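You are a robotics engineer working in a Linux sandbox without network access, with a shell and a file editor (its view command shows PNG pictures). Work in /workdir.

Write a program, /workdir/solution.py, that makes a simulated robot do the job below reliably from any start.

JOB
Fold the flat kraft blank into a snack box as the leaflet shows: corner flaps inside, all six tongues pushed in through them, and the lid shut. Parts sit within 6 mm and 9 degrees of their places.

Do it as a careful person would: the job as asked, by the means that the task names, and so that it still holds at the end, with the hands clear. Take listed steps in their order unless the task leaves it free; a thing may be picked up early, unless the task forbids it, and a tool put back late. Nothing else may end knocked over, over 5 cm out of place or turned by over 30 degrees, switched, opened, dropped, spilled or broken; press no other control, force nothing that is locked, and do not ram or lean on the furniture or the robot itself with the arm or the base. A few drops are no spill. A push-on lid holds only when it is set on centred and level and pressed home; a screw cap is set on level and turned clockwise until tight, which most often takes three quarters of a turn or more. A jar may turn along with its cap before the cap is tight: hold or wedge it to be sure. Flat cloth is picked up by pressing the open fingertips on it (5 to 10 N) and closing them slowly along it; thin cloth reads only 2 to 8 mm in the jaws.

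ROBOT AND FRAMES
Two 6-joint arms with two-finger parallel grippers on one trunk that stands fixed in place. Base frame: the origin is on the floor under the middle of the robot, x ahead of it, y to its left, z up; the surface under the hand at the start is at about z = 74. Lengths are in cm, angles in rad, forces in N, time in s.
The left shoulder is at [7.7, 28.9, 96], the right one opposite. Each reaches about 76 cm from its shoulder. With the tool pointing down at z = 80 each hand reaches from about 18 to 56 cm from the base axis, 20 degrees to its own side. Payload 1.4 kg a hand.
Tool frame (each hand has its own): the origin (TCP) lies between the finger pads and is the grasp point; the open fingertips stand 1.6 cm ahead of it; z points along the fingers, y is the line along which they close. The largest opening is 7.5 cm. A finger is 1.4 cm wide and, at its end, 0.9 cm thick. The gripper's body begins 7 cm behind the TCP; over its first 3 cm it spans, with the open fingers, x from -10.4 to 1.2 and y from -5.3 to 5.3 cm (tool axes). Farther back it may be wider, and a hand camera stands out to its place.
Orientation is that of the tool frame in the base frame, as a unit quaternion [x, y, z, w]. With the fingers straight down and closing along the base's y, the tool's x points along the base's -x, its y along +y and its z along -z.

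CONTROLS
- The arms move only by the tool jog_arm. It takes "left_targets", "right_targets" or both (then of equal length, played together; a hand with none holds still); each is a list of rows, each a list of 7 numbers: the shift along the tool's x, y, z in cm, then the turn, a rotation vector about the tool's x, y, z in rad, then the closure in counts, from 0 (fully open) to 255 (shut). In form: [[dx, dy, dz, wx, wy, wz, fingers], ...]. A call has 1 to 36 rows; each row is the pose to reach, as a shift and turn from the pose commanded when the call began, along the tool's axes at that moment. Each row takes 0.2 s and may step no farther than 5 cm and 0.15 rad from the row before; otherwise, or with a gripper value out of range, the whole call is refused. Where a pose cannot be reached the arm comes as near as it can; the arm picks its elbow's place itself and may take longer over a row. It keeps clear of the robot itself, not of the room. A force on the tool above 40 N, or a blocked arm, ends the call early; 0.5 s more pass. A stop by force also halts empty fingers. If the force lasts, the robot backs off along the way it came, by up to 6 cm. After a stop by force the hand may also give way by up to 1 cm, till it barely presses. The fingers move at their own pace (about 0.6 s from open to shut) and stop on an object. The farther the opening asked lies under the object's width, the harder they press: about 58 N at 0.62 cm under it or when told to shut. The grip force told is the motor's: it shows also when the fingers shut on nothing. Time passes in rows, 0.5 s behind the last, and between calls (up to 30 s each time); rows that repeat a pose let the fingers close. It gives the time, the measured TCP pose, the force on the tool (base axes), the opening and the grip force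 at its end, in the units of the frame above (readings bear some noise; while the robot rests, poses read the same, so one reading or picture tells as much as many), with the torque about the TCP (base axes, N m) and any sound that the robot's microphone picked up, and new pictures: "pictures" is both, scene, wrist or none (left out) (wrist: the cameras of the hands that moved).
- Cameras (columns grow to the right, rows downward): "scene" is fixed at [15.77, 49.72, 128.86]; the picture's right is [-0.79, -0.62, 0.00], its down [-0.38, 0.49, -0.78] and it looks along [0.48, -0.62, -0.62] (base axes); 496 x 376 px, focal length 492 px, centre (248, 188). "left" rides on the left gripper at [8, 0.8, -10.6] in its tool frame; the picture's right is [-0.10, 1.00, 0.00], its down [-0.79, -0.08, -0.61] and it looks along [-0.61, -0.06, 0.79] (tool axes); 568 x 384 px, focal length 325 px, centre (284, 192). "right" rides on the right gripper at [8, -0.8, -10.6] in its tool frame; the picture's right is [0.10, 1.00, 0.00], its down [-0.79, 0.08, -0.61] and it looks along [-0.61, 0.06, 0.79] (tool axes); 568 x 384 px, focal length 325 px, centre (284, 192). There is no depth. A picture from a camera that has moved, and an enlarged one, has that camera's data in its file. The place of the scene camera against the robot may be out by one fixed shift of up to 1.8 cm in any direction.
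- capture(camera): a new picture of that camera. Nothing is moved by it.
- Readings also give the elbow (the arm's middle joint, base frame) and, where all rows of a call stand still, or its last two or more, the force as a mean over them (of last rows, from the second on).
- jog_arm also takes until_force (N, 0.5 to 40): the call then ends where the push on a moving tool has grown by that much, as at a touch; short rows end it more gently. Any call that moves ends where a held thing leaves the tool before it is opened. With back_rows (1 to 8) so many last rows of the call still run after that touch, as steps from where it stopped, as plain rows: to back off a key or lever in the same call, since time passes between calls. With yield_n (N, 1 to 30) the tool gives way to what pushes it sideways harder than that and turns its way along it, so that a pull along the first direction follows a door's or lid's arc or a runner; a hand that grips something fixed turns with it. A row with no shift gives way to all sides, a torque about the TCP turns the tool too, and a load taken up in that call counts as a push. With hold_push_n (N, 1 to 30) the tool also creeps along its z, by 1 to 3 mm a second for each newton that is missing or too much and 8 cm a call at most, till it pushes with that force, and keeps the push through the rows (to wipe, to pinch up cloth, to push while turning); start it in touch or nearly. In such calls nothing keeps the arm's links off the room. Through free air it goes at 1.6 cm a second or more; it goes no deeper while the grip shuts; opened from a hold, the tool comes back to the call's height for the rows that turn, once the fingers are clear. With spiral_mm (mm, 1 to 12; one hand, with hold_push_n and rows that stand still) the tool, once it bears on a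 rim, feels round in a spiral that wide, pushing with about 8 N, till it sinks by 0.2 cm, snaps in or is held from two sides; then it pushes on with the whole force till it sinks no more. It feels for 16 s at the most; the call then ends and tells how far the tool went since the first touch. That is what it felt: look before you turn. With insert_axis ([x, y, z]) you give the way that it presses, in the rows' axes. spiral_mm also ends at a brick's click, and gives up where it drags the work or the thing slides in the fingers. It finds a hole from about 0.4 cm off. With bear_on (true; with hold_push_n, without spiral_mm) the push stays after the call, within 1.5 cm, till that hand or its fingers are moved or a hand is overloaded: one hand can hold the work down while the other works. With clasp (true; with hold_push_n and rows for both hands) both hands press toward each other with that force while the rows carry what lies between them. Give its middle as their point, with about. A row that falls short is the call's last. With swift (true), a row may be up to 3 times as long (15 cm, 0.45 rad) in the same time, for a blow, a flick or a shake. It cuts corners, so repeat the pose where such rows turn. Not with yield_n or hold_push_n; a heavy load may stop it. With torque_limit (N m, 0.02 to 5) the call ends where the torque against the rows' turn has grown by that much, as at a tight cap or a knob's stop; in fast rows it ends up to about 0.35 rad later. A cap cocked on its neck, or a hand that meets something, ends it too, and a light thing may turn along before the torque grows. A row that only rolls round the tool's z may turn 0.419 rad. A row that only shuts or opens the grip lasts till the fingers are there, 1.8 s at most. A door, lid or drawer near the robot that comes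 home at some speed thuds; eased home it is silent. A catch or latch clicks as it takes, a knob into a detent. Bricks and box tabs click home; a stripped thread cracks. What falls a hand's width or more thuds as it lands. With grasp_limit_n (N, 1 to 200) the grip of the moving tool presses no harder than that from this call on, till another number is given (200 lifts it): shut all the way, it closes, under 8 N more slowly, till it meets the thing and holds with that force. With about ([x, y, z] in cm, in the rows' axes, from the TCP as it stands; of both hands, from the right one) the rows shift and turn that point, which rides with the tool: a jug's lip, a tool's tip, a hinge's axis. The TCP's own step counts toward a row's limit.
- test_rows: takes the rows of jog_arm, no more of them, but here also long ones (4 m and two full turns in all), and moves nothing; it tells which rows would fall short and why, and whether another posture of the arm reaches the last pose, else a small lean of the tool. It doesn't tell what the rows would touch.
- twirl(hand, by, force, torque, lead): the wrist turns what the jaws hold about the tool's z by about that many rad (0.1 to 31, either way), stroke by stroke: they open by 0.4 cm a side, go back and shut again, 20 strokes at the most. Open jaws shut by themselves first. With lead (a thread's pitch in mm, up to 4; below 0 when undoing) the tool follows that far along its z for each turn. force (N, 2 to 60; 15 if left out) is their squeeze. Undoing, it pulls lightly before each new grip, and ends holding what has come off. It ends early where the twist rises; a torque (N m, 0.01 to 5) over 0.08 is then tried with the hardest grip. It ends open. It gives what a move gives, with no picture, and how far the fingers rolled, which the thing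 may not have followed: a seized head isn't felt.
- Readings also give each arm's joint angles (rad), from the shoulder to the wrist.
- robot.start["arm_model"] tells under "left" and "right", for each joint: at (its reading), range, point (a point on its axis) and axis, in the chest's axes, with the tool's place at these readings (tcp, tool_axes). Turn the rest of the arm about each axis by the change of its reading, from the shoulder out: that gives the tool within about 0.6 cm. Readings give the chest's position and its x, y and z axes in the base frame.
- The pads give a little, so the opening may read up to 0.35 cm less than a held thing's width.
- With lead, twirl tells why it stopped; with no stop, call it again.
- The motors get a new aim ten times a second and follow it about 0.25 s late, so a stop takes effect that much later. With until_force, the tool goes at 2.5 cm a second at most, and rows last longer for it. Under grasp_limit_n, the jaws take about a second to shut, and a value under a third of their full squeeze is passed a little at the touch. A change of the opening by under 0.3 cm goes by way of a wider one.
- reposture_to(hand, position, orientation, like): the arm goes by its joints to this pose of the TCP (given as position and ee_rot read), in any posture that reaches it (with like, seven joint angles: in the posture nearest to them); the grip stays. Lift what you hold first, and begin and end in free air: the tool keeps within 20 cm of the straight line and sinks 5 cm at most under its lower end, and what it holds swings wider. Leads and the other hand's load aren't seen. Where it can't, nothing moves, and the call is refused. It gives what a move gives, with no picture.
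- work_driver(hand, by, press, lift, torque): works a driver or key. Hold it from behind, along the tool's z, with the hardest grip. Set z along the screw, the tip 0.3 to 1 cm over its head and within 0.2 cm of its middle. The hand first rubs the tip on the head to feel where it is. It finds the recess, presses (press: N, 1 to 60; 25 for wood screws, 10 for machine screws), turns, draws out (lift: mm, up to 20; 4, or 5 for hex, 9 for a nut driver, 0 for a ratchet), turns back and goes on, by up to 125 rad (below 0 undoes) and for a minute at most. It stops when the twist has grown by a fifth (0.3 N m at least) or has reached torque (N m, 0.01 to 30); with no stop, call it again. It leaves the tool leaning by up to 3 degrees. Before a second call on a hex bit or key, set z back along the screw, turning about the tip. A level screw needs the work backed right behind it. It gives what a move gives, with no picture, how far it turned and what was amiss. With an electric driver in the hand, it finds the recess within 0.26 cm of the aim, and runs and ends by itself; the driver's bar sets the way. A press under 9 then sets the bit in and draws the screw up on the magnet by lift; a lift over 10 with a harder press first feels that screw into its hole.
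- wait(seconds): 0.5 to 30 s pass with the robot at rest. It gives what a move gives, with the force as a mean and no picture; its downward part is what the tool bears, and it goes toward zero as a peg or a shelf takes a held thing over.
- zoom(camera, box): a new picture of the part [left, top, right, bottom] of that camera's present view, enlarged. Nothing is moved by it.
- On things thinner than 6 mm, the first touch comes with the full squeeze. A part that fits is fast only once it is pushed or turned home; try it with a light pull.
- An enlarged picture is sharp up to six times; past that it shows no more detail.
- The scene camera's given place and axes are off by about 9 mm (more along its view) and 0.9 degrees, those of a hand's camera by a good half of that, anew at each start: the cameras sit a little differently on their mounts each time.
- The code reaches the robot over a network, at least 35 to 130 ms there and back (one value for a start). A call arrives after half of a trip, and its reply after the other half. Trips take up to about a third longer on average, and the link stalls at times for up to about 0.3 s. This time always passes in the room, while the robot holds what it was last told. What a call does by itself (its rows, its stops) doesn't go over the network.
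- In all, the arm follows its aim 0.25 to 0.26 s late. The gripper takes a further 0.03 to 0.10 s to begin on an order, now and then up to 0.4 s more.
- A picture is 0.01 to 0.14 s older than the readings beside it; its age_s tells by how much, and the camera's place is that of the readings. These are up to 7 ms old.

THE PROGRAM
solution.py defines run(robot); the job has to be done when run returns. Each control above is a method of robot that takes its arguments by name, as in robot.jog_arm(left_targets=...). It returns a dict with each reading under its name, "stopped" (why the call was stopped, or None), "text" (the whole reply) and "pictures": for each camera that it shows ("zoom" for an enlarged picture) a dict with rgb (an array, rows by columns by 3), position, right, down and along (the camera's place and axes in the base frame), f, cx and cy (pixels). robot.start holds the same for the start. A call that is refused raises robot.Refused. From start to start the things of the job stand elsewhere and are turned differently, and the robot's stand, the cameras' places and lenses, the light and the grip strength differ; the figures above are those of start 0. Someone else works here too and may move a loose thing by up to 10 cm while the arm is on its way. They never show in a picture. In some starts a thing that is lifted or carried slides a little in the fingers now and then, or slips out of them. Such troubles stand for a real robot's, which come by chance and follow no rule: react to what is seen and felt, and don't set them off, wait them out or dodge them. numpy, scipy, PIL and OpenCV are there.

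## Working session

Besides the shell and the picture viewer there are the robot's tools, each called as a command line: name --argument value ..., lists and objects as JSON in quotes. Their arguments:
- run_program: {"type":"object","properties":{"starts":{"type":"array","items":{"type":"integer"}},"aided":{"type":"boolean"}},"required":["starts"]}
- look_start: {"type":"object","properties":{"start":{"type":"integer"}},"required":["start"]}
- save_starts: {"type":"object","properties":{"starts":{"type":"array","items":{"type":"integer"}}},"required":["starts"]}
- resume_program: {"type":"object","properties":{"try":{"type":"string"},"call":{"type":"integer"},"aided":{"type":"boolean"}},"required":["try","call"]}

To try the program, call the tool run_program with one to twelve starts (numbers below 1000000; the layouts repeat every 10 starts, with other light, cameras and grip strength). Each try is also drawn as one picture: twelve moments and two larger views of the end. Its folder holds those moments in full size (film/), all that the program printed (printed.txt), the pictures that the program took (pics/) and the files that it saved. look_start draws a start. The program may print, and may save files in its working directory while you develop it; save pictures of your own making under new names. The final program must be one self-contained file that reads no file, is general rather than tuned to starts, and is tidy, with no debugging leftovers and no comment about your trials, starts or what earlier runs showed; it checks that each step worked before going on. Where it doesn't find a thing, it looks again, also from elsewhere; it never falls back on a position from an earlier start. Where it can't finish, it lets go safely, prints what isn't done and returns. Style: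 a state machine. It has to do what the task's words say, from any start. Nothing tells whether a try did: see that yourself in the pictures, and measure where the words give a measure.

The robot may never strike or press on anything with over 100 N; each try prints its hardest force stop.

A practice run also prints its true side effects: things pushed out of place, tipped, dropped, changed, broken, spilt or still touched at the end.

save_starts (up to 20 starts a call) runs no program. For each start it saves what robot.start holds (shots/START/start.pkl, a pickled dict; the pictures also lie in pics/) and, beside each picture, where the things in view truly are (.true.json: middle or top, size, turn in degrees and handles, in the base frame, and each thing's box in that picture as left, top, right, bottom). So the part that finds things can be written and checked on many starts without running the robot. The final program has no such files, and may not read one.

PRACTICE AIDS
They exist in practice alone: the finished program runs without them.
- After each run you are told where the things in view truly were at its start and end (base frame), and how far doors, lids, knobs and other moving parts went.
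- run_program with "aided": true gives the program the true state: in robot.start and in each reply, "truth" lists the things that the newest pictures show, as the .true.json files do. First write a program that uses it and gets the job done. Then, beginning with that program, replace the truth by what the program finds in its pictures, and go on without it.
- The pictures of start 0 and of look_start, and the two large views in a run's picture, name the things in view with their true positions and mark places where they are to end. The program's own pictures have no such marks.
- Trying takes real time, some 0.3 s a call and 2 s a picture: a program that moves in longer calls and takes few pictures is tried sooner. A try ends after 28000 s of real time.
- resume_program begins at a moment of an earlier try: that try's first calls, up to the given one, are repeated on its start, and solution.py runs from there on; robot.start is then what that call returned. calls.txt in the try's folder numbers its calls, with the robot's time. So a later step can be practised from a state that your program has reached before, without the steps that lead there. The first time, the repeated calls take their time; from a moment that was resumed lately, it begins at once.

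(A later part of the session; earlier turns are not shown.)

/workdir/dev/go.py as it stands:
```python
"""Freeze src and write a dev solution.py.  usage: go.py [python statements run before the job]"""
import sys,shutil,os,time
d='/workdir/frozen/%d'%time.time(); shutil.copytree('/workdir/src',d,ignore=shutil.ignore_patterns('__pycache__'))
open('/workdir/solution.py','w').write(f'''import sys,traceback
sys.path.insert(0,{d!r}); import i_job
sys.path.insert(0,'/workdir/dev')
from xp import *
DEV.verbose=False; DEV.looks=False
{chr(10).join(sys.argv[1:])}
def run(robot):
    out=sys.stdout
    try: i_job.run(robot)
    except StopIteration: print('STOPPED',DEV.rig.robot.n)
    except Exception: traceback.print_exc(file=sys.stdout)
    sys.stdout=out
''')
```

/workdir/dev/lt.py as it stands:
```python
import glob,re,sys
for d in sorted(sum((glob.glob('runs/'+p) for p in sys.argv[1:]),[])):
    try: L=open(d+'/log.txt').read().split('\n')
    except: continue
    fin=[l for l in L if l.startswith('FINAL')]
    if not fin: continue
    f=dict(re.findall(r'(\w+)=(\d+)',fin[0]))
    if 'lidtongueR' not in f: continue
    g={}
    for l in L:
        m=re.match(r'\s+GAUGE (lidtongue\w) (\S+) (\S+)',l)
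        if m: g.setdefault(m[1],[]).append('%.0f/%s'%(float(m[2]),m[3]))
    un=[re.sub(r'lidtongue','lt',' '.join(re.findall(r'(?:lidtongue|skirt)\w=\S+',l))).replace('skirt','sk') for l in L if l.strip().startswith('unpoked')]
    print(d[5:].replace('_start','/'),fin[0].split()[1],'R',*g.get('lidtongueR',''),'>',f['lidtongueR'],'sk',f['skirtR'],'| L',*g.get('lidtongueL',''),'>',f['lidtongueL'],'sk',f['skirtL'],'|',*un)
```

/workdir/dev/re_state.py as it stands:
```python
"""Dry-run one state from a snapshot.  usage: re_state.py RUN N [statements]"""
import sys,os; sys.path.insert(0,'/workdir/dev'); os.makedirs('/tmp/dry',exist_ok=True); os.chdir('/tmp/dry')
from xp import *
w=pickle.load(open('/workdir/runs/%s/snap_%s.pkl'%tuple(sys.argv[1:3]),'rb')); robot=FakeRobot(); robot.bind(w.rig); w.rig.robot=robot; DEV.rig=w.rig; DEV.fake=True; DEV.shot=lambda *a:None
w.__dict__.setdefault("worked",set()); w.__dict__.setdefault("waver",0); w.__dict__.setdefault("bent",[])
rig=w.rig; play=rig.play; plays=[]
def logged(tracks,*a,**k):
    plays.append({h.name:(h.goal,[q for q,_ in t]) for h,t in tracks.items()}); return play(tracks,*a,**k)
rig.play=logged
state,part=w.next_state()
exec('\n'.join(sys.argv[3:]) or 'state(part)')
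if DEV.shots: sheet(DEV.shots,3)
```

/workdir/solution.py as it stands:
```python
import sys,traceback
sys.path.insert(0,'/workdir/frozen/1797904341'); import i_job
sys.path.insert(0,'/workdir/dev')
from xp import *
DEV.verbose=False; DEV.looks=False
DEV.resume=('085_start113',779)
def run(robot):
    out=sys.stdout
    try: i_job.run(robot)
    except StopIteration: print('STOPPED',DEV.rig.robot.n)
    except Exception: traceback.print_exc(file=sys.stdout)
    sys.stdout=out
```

resume_program --try "085_start113" --call 779 --aided true

```text
start 113: the program ran to its end; ended at 1996 s after 191 calls; force stops 0; side effects: none; picture: runs/086_start113/film.png
truly, at the start (base frame, cm): kraft snack box middle [48.0, 4.8, 74.0], turned 7.0 degrees; kraft snack box left front corner flap middle [39.6, -5.0, 74.7], turned to -0.0 degrees (shut 90.0, open 0.0); kraft snack box left back tongue middle [36.1, 7.2, 75.0], turned to -0.0 degrees (shut 65.0, open 0.0); kraft snack box left front tongue middle [37.1, -0.6, 75.0], turned to -0.0 degrees (shut 65.0, open 0.0); kraft snack box left back corner flap middle [38.6, 12.1, 74.0], turned to 0.0 degrees (shut 90.0, open 0.0); kraft snack box left lid skirt middle [36.9, 21.4, 74.3], turned to 12.0 degrees (shut 90.0, open 0.0); large gold collar middle [43.5, -20.0, 75.7], turned -90.0 degrees; kraft snack box left lid tongue middle [36.1, 25.1, 74.4], turned to -0.0 degrees (shut 36.0, open 0.0); kraft snack box left wall middle [38.3, 3.5, 74.7], turned to 12.0 degrees (shut 90.0, open 0.0); kraft snack box left lid corner flap middle [35.8, 28.6, 74.3], turned to -0.0 degrees (shut 90.0, open 0.0); kraft snack box back wall middle [46.9, 13.6, 74.0], turned to -0.0 degrees (shut 90.0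, open 0.0); kraft snack box front wall middle [49.2, -4.0, 74.7], turned to 12.0 degrees (shut 90.0, open 0.0); kraft snack box lid middle [45.8, 22.6, 74.0], turned to -0.0 degrees (shut 90.0, open 0.0); kraft snack box lid lip middle [44.8, 29.8, 74.4], turned to 12.0 degrees (shut 90.0, open 0.0); kraft snack box right back corner flap middle [55.3, 14.3, 74.0], turned to 0.0 degrees (shut 90.0, open 0.0); kraft snack box right lid skirt middle [54.6, 23.7, 74.3], turned to 12.0 degrees (shut 90.0, open 0.0)
truly, at the end (base frame, cm): kraft snack box middle [59.6, 10.2, 74.3], turned 86.0 degrees; kraft snack box right lid corner flap middle [35.1, 21.2, 74.4], turned to 0.1 degrees (shut 90.0, open 0.0); kraft snack box right lid tongue middle [38.7, 21.2, 74.2], turned to 0.1 degrees (shut 36.0, open 0.0); large gold collar middle [43.5, -20.0, 75.7], turned -90.0 degrees; kraft snack box right lid skirt middle [42.4, 20.6, 74.2], turned to 5.5 degrees (shut 90.0, open 0.0); kraft snack box lid lip middle [34.4, 12.2, 74.4], turned to 12.1 degrees (shut 90.0, open 0.0); kraft snack box lid middle [41.7, 11.6, 74.1], turned to -0.0 degrees (shut 90.0, open 0.0); tower base middle [44.5, -39.5, 75.7], turned -90.0 degrees; kraft snack box right back corner flap middle [51.7, 17.7, 75.7], turned to 87.7 degrees (shut 90.0, open 0.0); kraft snack box left lid corner flap middle [33.7, 3.1, 74.4], turned to 0.2 degrees (shut 90.0, open 0.0); kraft snack box right back tongue middle [56.1, 19.1, 79.1], turned to 65.9 degrees (shut 65.0, open 0.0); kraft snack box left lid tongue middle [37.2, 2.7, 74.4], turned to -0.0 degrees (shut 36.0, open 0.0); kraft snack box back wall middle [50.7, 10.9, 74.1], turned to 2.9 degrees (shut 90.0, open 0.0); kraft snack box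 left lid skirt middle [41.0, 2.7, 74.3], turned to 10.5 degrees (shut 90.0, open 0.0); kraft snack box right wall middle [60.1, 18.5, 77.0], turned to 63.8 degrees (shut 90.0, open 0.0); kraft snack box left back corner flap middle [50.5, 2.5, 74.1], turned to 0.6 degrees (shut 90.0, open 0.0)
truly, parts that move: kraft snack box left front corner flap turns from 90 (shut) to 0 (open) degrees: -0 at the start, -16.5 to 0.2 on the way, -1.4 at the end; kraft snack box left back tongue turns from 65 (shut) to 0 (open) degrees: -0 at the start, -0 to 89.9 on the way, 65.5 at the end; kraft snack box left front tongue turns from 65 (shut) to 0 (open) degrees: -0 at the start, -0 to 77.2 on the way, 39.3 at the end; kraft snack box left back corner flap turns from 90 (shut) to 0 (open) degrees: 0 at the start, -6.8 to 1.7 on the way, 0.6 at the end; kraft snack box left lid skirt turns from 90 (shut) to 0 (open) degrees: 12 at the start, 10 to 12 on the way, 10.5 at the end; kraft snack box left lid tongue turns from 36 (shut) to 0 (open) degrees: -0 at the start, -0 to -0 on the way, -0 at the end; kraft snack box left wall turns from 90 (shut) to 0 (open) degrees: 12 at the start, 12 to 136.8 on the way, 62.6 at the end; kraft snack box left lid corner flap turns from 90 (shut) to 0 (open) degrees: -0 at the start, -0.1 to 0.3 on the way, 0.2 at the end
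```

```bash
cd /workdir && head -n 75 runs/085_start113/log.txt | cut -c1-200; echo ------; cat runs/086_start113/log.txt | cut -c1-200 | head -50
```

```text
STATE 0 find  t=0 cpu=1
   found [914 987] [50.36  3.93 74.03]
STATE 1 calibrate  t=11 cpu=6
   calib left 100 589 589 [ 2.18 -0.88 -0.45]
   calib left 100 674 677 [0.63 0.01 0.3 ]
   calib left 100 481 483 [-0.02 -0.12 -0.04]
   calib left 0 518 521 [-0.05  0.2  -0.12]
   calib left 0 621 625 [ 0.05  0.01 -0.01]
   calib left 0 613 623 [-0.14 -0.05  0.03]
   calib left 0 532 542 [ 0.02 -0.05 -0.02]
   calib left 0 501 509 [0.06 0.05 0.01]
   calib left 0 677 686 [-0.06 -0.04  0.02]
   calib left 0 537 537 [-0.04 -0.01  0.02]
   calib left 0 642 643 [-0.09 -0.06 -0.07]
   calib right 100 876 886 [-0.91  0.96 -1.41]
   calib right 100 739 760 [-0.2  -0.21 -0.08]
   calib right 100 654 679 [0.07 0.03 0.01]
   calib right 0 543 562 [ 0.43 -0.18 -0.07]
   calib right 0 592 593 [ 0.23 -0.13  0.05]
   calib right 0 605 607 [0.   0.07 0.05]
   calib right 0 511 512 [-0.01 -0.21 -0.09]
   calib right 0 323 325 [-0.11 -0.09  0.03]
   calib right 0 687 690 [ 0.09  0.02 -0.01]
   calib right 0 750 770 [-0.09  0.06  0.01]
   calib right 0 468 468 [ 0.09  0.03 -0.03]
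   sight (562, 563) [0.04 0.04 0.01]
  TABLE edge 31.5 end 35.0 foot 65.0 slope 0.00 low 438 ymax -12.0
STATE 78 place  t=101 cpu=18
   drag right wallL 13 True -7.1
  SEEN 101 t=136 (1685, 1710) [48.3  9.2] 62.6
STATE 101 place  t=136 cpu=20
   drag right wallL 19 True -10.5
  SEEN 124 t=170 (1749, 1760) [48.7  9.3] 89.8
STATE 124 set_corner_flap frontflapL t=170 cpu=22
   edge 3 -0.08 -0.11
   begun 0.04 -0.3
   risen 0.42 0.81
  SEEN 150 t=206 (1392, 1401) [48.7  9.4] 89.9 front=5
STATE 150 set_corner_flap frontflapR t=206 cpu=24
   edge 3 -0.16 -0.15
   begun 0.09 -0.39
   risen -0.45 0.64
  SEEN 176 t=238 (1395, 1420) [48.8  9.4] 90.0
STATE 176 set_corner_flap backflapL t=238 cpu=26
   edge 3 -0.02 -0.12
   begun 0.05 -0.1
   risen 1.25 -0.23
  SEEN 203 t=273 (1394, 1416) [48.7  9.4] 90.0
STATE 203 set_corner_flap backflapR t=273 cpu=28
   edge 3 0.17 -0.09
   begun -0.12 -0.05
   risen 1.15 0.02
  SEEN 230 t=304 (1390, 1431) [48.7  9.4] 90.0
STATE 230 bend_tongues wallR t=304 cpu=29
   edge 0 0.05 0.1
   risen -0.53 0.63
   sight (139, 221) [-0.51  0.34  0.14] 78.1
TROUBLE 253 the card is not where it was < bend_tongues crease sight
bend tongues wallR: the card is not where it was
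STATE 261 look_again  t=344 cpu=31
  SEEN 269 t=351 (1733, 1808) [49.   9.2] 89.8 wallR=80
STATE 269 bend_tongues wallR t=351 cpu=32
   sight (220, 238) [-0.04 -0.15 -0.04] 80.2
   sight (285, 305) [ 0.05 -0.07 -0.04] 74.9
  SEEN 312 t=402 (1199, 1265) [49.   9.3] 89.8
STATE 312 check_tongue fronttongueR t=402 cpu=34
   gauge fronttongueR 67 20.96
   GAUGE fronttongueR 65.5 64.7
STATE 316 check_tongue backtongueR t=406 cpu=35
   gauge backtongueR 67 20.8
   GAUGE backtongueR 65.5 65.4
STATE 319 lean_wall wallR t=408 cpu=36
  SEEN 339 t=431 (1206, 1271) [48.7  9.7] 90.3 wallR=63
STATE 339 bend_tongues wallL t=431 cpu=37
   edge 0 -0.04 0.26
------
STATE 779 tuck_flap frontflapR t=0 cpu=1
  SEEN 795 t=20 (328, 578) [45.7 -4.2] 177.3 floor=86(3) lid=55(-0) lip=82(12) wallL=90(63) backflapL=90(1) skirtL=89(10) lidflapL=93(0) lidtongueL=44(-0) wallR=90(64) skirtR=89(6) lidflapR=90(0) lidt
TROUBLE 795 the card is not to be seen < tuck_flap survey
tuck flap frontflapR: the card is not to be seen
STATE 799 look_again  t=24 cpu=8
  SEEN 807 t=37 (334, 582) [42.6  6.3] 175.3 floor=89(3) lid=119(-0) lip=84(12) wallL=90(63) backflapL=90(1) skirtL=89(10) lidflapL=94(0) lidtongueL=44(-0) skirtR=88(6) lidflapR=90(0) lidtongueR=36(0)
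TROUBLE 807 the card is not to be seen < look_again survey
look again: the card is not to be seen
STATE 811 look_again  t=42 cpu=16
  SEEN 822 t=89 (202, 321) [ 63.3 -10.1] -133.9 floor=95(3) front=80? lid=62(-0) lip=85(12) wallL=90(63) backflapL=94(1) skirtL=84(10) lidflapL=97(0) lidtongueL=45(-0) wallR=90(64) skirtR=90(6) lidfla
TROUBLE 822 the card is not to be seen < look_again survey
look again: the card is not to be seen
STATE 826 look_again  t=92 cpu=47
  SEEN 837 t=129 (555, 922) [37.8 22.5] 0.3 floor=96(3) front=91? lid=-4(-0) lip=122(12) wallL=88(63) backflapL=90(1) skirtL=90(10) lidflapL=95(0) fronttongueL=66(39) wallR=87(64) skirtR=88(6) lidflap
TROUBLE 837 the card is not to be seen < look_again survey
look again: the card is not to be seen
STATE 841 look_again  t=133 cpu=70
  SEEN 852 t=166 (102, 182) [ 53.3 -11.3] -154.7 floor=85(3) lid=78(-0) lip=66(12) wallL=90(63) backflapL=91(1) skirtL=89(10) lidflapL=94(0) wallR=0(64) skirtR=90(6) lidflapR=90(0) lidtongueR=36(0)
TROUBLE 852 the card is not to be seen < look_again survey
look again: the card is not to be seen
STATE 856 look_again  t=171 cpu=91
  SEEN 867 t=205 (139, 294) [64.1 -9.4] -129.7 floor=118(3) lid=61(-0) lip=84(12) wallL=90(63) backflapL=90(1) skirtL=84(10) lidflapL=96(0) lidtongueL=44(-0) wallR=90(64) skirtR=90(6) lidflapR=90(0) l
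TROUBLE 867 the card is not to be seen < look_again survey
look again: the card is not to be seen
STATE 871 look_again  t=209 cpu=112
  SEEN 882 t=246 (144, 256) [ 42.7 -12.7] -152.7 floor=112(3) lip=88(12) wallL=90(63) frontflapL=92? backflapL=92(1) skirtL=87(10) lidflapL=91(0) lidtongueL=44(-0) skirtR=90(6) lidflapR=90(0) lidtongu
TROUBLE 882 the card is not to be seen < look_again survey
look again: the card is not to be seen
STATE 886 look_again  t=249 cpu=135
  SEEN 897 t=289 (420, 561) [61.2  1.8] 175.1 floor=85(3) front=89(55) lid=128(-0) lip=71(12) wallL=90(63) frontflapL=90(-1) backflapL=96(1) skirtL=84(10) lidflapL=93(0) fronttongueL=66(39) lidtongueL
STATE 897 press_rim lip t=289 cpu=157
   choose L (-135, 15, -120) inf/inf
TROUBLE 897 the left hand has no way to reach the card < press_rim choose
press rim lip: the left hand has no way to reach the card
STATE 901 look_again  t=293 cpu=157
  SEEN 909 t=306 (346, 583) [55.7  9.4] -177.1 floor=85(3) front=90(55) lid=122(-0) wallL=90(63) frontflapL=90(-1) backflapL=97(1) skirtL=84(10) fronttongueL=66(39) wallR=84(64) frontflapR=95(87) back
TROUBLE 909 the card is not to be seen < look_again survey
look again: the card is not to be seen
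STATE 913 look_again  t=309 cpu=163
   choose R (-95, 62, -15) inf/inf
TROUBLE 921 the right hand has no way to reach the card < look_again survey look_at choose
look again: the right hand has no way to reach the card
STATE 925 look_again  t=340 cpu=178
   choose R (-95, 62, -15) inf/inf
TROUBLE 933 the right hand has no way to reach the card < look_again survey look_at choose
look again: the right hand has no way to reach the card
STATE 937 look_again  t=369 cpu=194
   choose R (-95, 62, -15) inf/inf
TROUBLE 946 the right hand has no way to reach the card < look_again survey look_at choose
look again: the right hand has no way to reach the card
```

View /workdir/runs/086_start113/film.png

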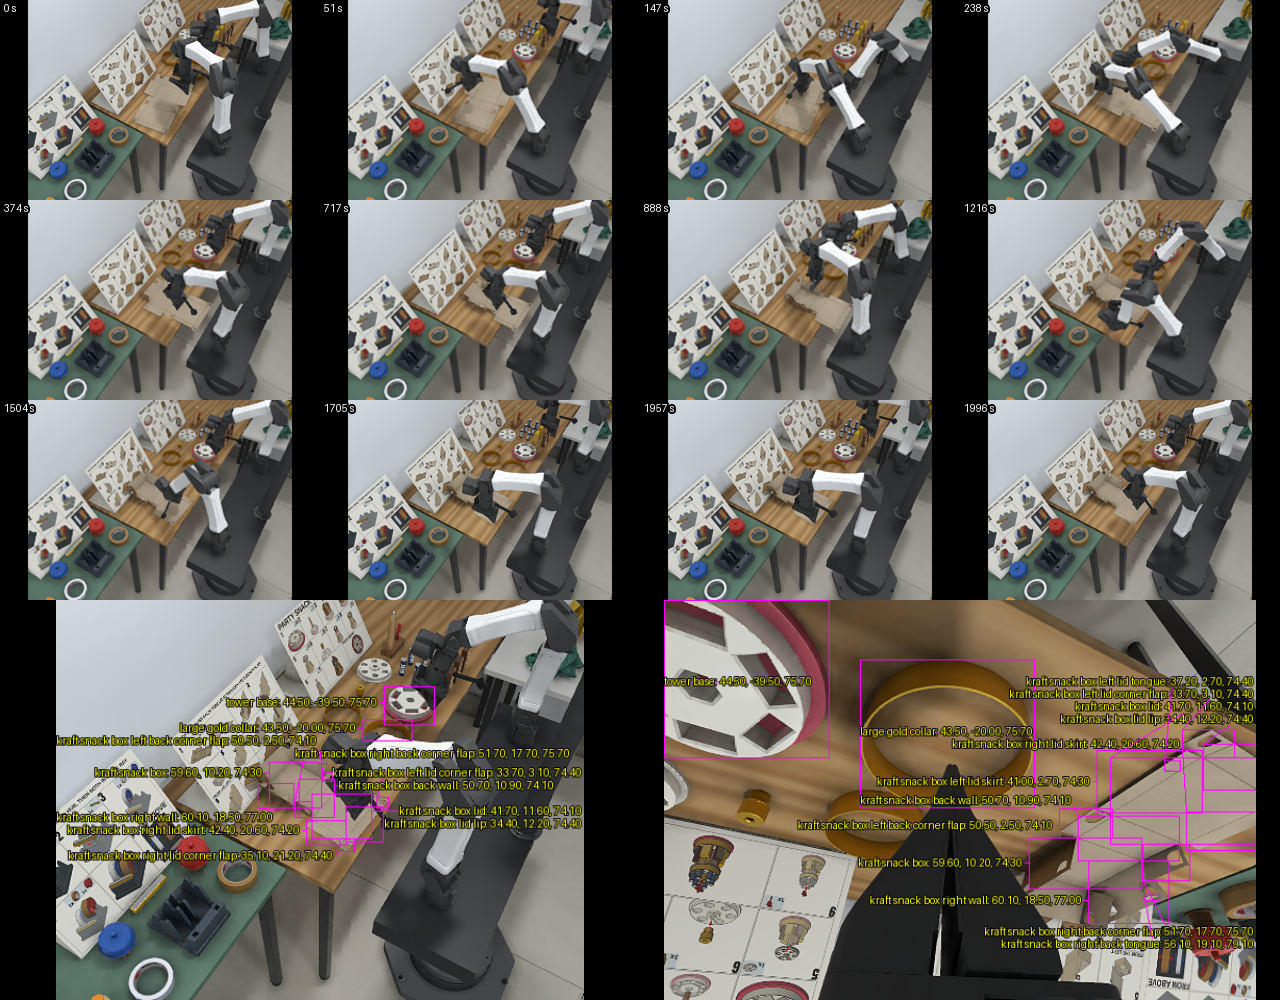

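```bash
cd /workdir && sed -i "s/if 'lidtongueR' not in f: continue/if 'lidtongueR' not in f or 'lidtongueL' not in f: continue/" dev/lt.py && python3 dev/lt.py '07*' '08*' | cut -c1-110 | tail -60; python3 dev/re_state.py 085_start113 779 '' 2>&1 | tail -20; cat dev/prelude.py
```

```text
073/26 BAD R 36/48.4 > 37 sk 90 | L 34/41.4 > 35 sk 83 |
076/30 BAD R 40/45.7 > 35 sk 91 | L 44/54.1 > 41 sk 90 |
076/35 BAD R 42/45.6 > 35 sk 90 | L 36/45.3 > 35 sk 89 |
076/36 BAD R 40/50.1 > 39 sk 88 | L 34/41.9 > 35 sk 84 |
076/37 BAD R 36/42.3 > 33 sk 90 | L 40/42.4 > 34 sk 91 |
076/38 BAD R > 39 sk 81 | L > 41 sk 88 |
076/39 BAD R 38/43.2 > 34 sk 90 | L 40/44.1 > 36 sk 84 |
077/40 OK R 38/41.9 > 33 sk 90 | L 36/43.0 > 34 sk 86 |
077/41 BAD R 36/44.9 > 35 sk 90 | L 34/39.8 > 32 sk 89 |
077/42 OK R 36/43.3 > 34 sk 88 | L 36/40.5 > 28 sk 89 |
077/43 OK R 40/47.3 > 36 sk 90 | L 34/40.4 > 34 sk 85 |
077/44 BAD R 38/44.0 > 20 sk 91 | L 36/40.1 > 40 sk 86 |
077/45 BAD R 40/48.3 > 47 sk 90 | L 42/41.5 > 42 sk 89 |
077/46 BAD R 36/40.0 > 40 sk 91 | L 36/43.8 > 44 sk 88 |
077/47 BAD R 36/40.5 > 41 sk 78 | L 42/50.0 > 39 sk 88 |
077/48 OK R 38/41.5 > 38 sk 82 | L 36/38.8 > 37 sk 82 |
077/49 OK R 36/43.0 > 34 sk 90 | L 42/46.0 > 36 sk 85 |
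078/50 OK R 40/45.4 > 36 sk 90 | L 38/44.3 > 35 sk 90 | skR=89.9 ltR=45.3 skL=90.1 ltL=44.2
078/51 BAD R 38/44.4 > 34 sk 90 | L 38/39.4 > 32 sk 91 | skR=89.8 ltR=44.1 skL=90.9 ltL=39.5
078/52 OK R 42/50.8 > 41 sk 90 | L 34/40.5 > 37 sk 82 | skR=90.8 ltR=51.9 skL=83.3 ltL=39.3
078/53 OK R 42/48.9 > 38 sk 90 | L 34/42.0 > 36 sk 84 | skR=90.8 ltR=48.8 skL=84.3 ltL=41.9
078/54 OK R 38/47.6 > 37 sk 90 | L 38/44.7 > 35 sk 90 | skR=90.1 ltR=47.5 skL=89.8 ltL=44.8
078/55 OK R 42/50.8 > 41 sk 88 | L 38/40.2 > 35 sk 83 | skR=90.8 ltR=52.2 skL=86.0 ltL=41.3
078/56 OK R 38/41.3 > 33 sk 90 | L 40/41.7 > 33 sk 91 | skR=90.8 ltR=41.2 skL=90.8 ltL=41.9
078/57 OK R 34/41.1 > 33 sk 90 | L 34/45.3 > 36 sk 91 | skR=89.5 ltR=41.0 skL=90.9 ltL=45.4
078/58 OK R 34/40.8 > 33 sk 90 | L 42/53.8 > 43 sk 82 | skR=90.4 ltR=40.6 skL=82.5 ltL=53.8
078/59 OK R 36/42.5 > 33 sk 90 | L 38/39.4 > 34 sk 84 | skR=90.1 ltR=41.7 skL=85.4 ltL=40.1
079/60 OK R 40/41.3 > 33 sk 90 | L 36/43.3 > 34 sk 91 | skR=88.0 ltR=41.0 skL=90.8 ltL=43.3
079/61 OK R 36/41.7 > 33 sk 91 | L 38/43.5 > 34 sk 90 | skR=90.4 ltR=41.5 skL=88.5 ltL=43.5
079/62 OK R 30/42.4 > 34 sk 89 | L 44/54.1 > 43 sk 89 | skR=90.4 ltR=42.4 skL=90.9 ltL=54.1
079/63 OK R 38/45.3 > 36 sk 90 | L 40/46.7 > 37 sk 91 | skR=90.8 ltR=45.2 skL=90.8 ltL=46.9
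079/64 OK R 40/46.5 > 36 sk 90 | L 38/46.3 > 36 sk 91 | skR=90.5 ltR=46.2 skL=89.8 ltL=45.9
079/65 OK R 40/42.5 > 33 sk 90 | L 36/41.9 > 33 sk 91 | skR=90.0 ltR=42.5 skL=89.6 ltL=41.5
079/66 OK R 44/48.3 > 38 sk 90 | L 40/45.0 > 35 sk 90 | skR=90.4 ltR=48.2 skL=90.8 ltL=45.2
079/67 OK R 40/48.5 > 37 sk 90 | L 38/42.2 > 33 sk 91 | skR=89.6 ltR=48.4 skL=90.4 ltL=42.0
079/68 OK R 38/41.7 > 33 sk 90 | L 36/51.1 > 40 sk 86 | skR=89.9 ltR=41.5 skL=90.8 ltL=51.3
079/69 OK R 38/41.7 > 32 sk 90 | L 42/45.9 > 35 sk 91 | skR=89.1 ltR=41.5 skL=89.9 ltL=45.8
082/80 OK R 42/48.6 > 40 sk 91 | L 38/42.4 > 44 sk 91 | skR=84.9 ltR=47.0 skL=89.7 ltL=42.8
082/81 OK R 38/42.0 > 38 sk 90 | L 40/48.7 > 38 sk 90 | skR=90.5 ltR=41.3 skL=90.7 ltL=48.7
082/82 OK R 40/43.2 > 36 sk 90 | L 40/44.7 > 37 sk 91 | skR=90.8 ltR=43.2 skL=81.8 ltL=44.3
082/83 OK R 40/42.1 > 33 sk 90 | L 36/36.3 > 33 sk 91 | skR=89.3 ltR=41.9 skL=80.9 ltL=36.0
082/84 OK R 42/50.9 > 41 sk 90 | L 42/46.4 > 42 sk 90 | skR=88.9 ltR=50.7 skL=90.9 ltL=45.8
082/85 OK R 38/47.3 > 39 sk 90 | L 44/46.8 > 38 sk 90 | skR=89.8 ltR=47.3 skL=89.9 ltL=46.7
082/86 OK R 36/40.8 > 35 sk 86 | L 36/41.8 > 36 sk 91 | skR=89.9 ltR=40.2 skL=89.7 ltL=41.9
082/87 BAD R 46/53.0 > 45 sk 90 | L 44/50.9 > 40 sk 86 | skR=90.8 ltR=51.9 skL=90.8 ltL=51.0
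082/88 OK R 38/51.9 > 44 sk 91 | L 34/39.1 > 42 sk 91 | skR=89.7 ltR=51.4 skL=85.4 ltL=39.6
082/89 OK R 40/49.0 > 42 sk 90 | L 38/40.3 > 38 sk 86 | skR=89.3 ltR=49.2 skL=89.2 ltL=40.4
085/110 OK R 38/44.0 > 34 sk 90 | L 40/44.3 > 35 sk 90 |
085/111 OK R 36/44.0 > 34 sk 90 | L 38/40.0 > 32 sk 91 |
085/112 OK R 38/45.3 > 35 sk 90 | L 38/39.0 > 31 sk 91 |
085/113 BAD R 36/42.5 > 42 sk 91 | L 44/49.7 > 49 sk 90 |
085/114 OK R 40/47.1 > 37 sk 90 | L 44/48.1 > 37 sk 91 |
085/115 OK R 36/48.7 > 38 sk 88 | L 44/51.0 > 40 sk 90 |
085/116 OK R 24/35.8 34/38.6 > 32 sk 85 | L 36/41.8 > 33 sk 90 |
085/117 OK R 42/50.3 > 39 sk 90 | L 36/41.6 > 32 sk 90 |
085/118 OK R 36/42.3 > 33 sk 90 | L 34/40.6 > 34 sk 86 |
085/119 OK R 38/45.8 > 36 sk 90 | L 38/42.4 > 34 sk 91 |
numpy/_core/fromnumeric.py:3860: RuntimeWarning: Mean of empty slice.
  return _methods._mean(a, axis=axis, dtype=dtype,
numpy/_core/_methods.py:144: RuntimeWarning: invalid value encountered in divide
  ret = ret.dtype.type(ret / rcount)
   choose L (-77, 41, -1) -0.3/-1.2
   choose L (-65, 78, 0) -0.3/-3.2
   choose R (-80, 62, -15) -0.1/-1.3
"""Dev: first drag the blank to a made-up place, then start afresh (mode 'fresh') or go on with the old belief (mode 'moved')."""
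import i_job as J, numpy as np, time
from i_job import *
def prelude(mode,choices,until='set_corner_flap'):
    def run(robot):
        rig=Rig(robot); job=DEV.begin(robot,Job(rig)); rng=np.random.default_rng(int(abs(robot.start['left_position'][0])*1000+time.time())%2**31)
        home=[h.pose for h in rig.hands]
        def go(job,stop):
            DEV.stop=lambda w,s,p: s==stop
            try: print('RESULT',job.run())
            except StopIteration: pass
        go(job,'place'); job.tries['place',None]=0; first=job.card; p=first.pose
        pick=choices[rng.integers(len(choices))]
        if mode=='fresh': goal=Pose((job.table.edge+12.5+rng.uniform(-1,2),p.p[1],p.p[2]),turn(Z,pick))
        else: goal=Pose(p.p+(pick[0],pick[1],0),turn(Z,pick[2])@p.R)
        print('PRELUDE',mode,pick,goal.p,'from',p.p)
        old=Job.folding_place; Job.folding_place=lambda s:goal; olda=Job.astray; Job.astray=lambda s,g,a,b: olda(s,g,2,5) and s.tried(s.place)<4
        go(job,'set_corner_flap'); Job.folding_place=old; Job.astray=olda
        now=job.card; print('PRELUDE done',now.pose.p,np.degrees(np.arctan2(now.pose.R[1,0],now.pose.R[0,0])),{k:round(v) for k,v in now.angles.items() if abs(v-first.angles[k])>3})
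        if mode=='fresh':
            for h,pose in zip(rig.hands,home): job.go(h,pose,OPEN)
            for h in rig.hands: h.model.cal=CAL_MEAN.copy()
            job=Job(rig); job.card=job.seen=now.moved(job.card.pose)
        else:
            job.card=job.seen=now.moved(p); job.tries.clear(); job.tries['find',None]=1
        print('AFRESH'); go(job,until)
        rig.picture('scene'); c=job.card.pose
        print('PLACED',c.p,np.degrees(np.arctan2(c.R[1,0],c.R[0,0])),'troubles',job.troubles,rig.robot.box[0]['centre'],rig.robot.box[0]['yaw'],job.card.frames['floor'].p)
    J.run=run

def midway(plan):
    """Move the card with the robot just before a state, and let that state run on the old belief. plan: x of the start's left hand -> state."""
    def run(robot):
        rig=Rig(robot); job=DEV.begin(robot,Job(rig)); rng=np.random.default_rng(int(abs(robot.start['left_position'][0])*1000+time.time())%2**31)
        import fcntl,os
        with open('/tmp/midway_count','a+') as f:
            fcntl.flock(f,fcntl.LOCK_EX); f.seek(0); k=len(f.read()); f.write('x')
        which=plan[k%len(plan)]; done=[]; old=DEV.state
        def state(w,st,part):
            if not done and (st.__name__,part)==which[:2]:
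                done.append(1); card=w.card; dx,dy,da=which[2]; mid=card.corners('floor').mean(0)
                goal=hinge(mid,Z,da).shifted((dx,dy,0))@card.pose
                print('MIDWAY',which)
                try:
                    if card.upright():
                        stations=[carry(card.moved(p),'wallR',on_panel('wallR',-0.5,1),gap=4.5) for p in glide(card.pose,goal,4,1)]
                        ch=pinch_axes('wallR',range(-50,51,5)); w.park(rig.right)
                        w.pinch(rig.left,stations,w.choose(rig.left,stations,ch[ch[:,:2,0]@PARTS['wallR'][2]<0]),12); w.let_go(rig.left); w.survey('floor',[])
                    elif card.angles['floor']<40: w.survey('back',[w.drag(goal)])
                    else: w.clasp(glide(card.pose,goal,9,1)); w.survey('lid',[])
                except Trouble as e:
                    print('MIDWAY failed',e); w.release()
                print('MIDWAY moved',w.card.pose.p-card.pose.p)
                w.card=w.seen=w.card.moved(card.pose)
            old(w,st,part)
        DEV.state=state
        try: print('RESULT',job.run())
        finally: DEV.state=old
        job.finish(); DEV.end(job)
    J.run=run
```

```bash
cd /workdir && rm -f /tmp/midway_count && python3 dev/go.py "import prelude; prelude.midway([('shut_lid',None,(3,-5,10)),('shut_lid',None,(-3,4,-12)),('tuck_flap','frontflapL',(4,-6,8)),('set_skirt','skirtL',(0,-6,8)),('push_lid_tongue','lidtongueL',(-2,-5,-8)),('shut_lid',None,(5,3,0))])" && cat solution.py
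```

```text
import sys,traceback
sys.path.insert(0,'/workdir/frozen/1797905706'); import i_job
sys.path.insert(0,'/workdir/dev')
from xp import *
DEV.verbose=False; DEV.looks=False
import prelude; prelude.midway([('shut_lid',None,(3,-5,10)),('shut_lid',None,(-3,4,-12)),('tuck_flap','frontflapL',(4,-6,8)),('set_skirt','skirtL',(0,-6,8)),('push_lid_tongue','lidtongueL',(-2,-5,-8)),('shut_lid',None,(5,3,0))])
def run(robot):
    out=sys.stdout
    try: i_job.run(robot)
    except StopIteration: print('STOPPED',DEV.rig.robot.n)
    except Exception: traceback.print_exc(file=sys.stdout)
    sys.stdout=out
```

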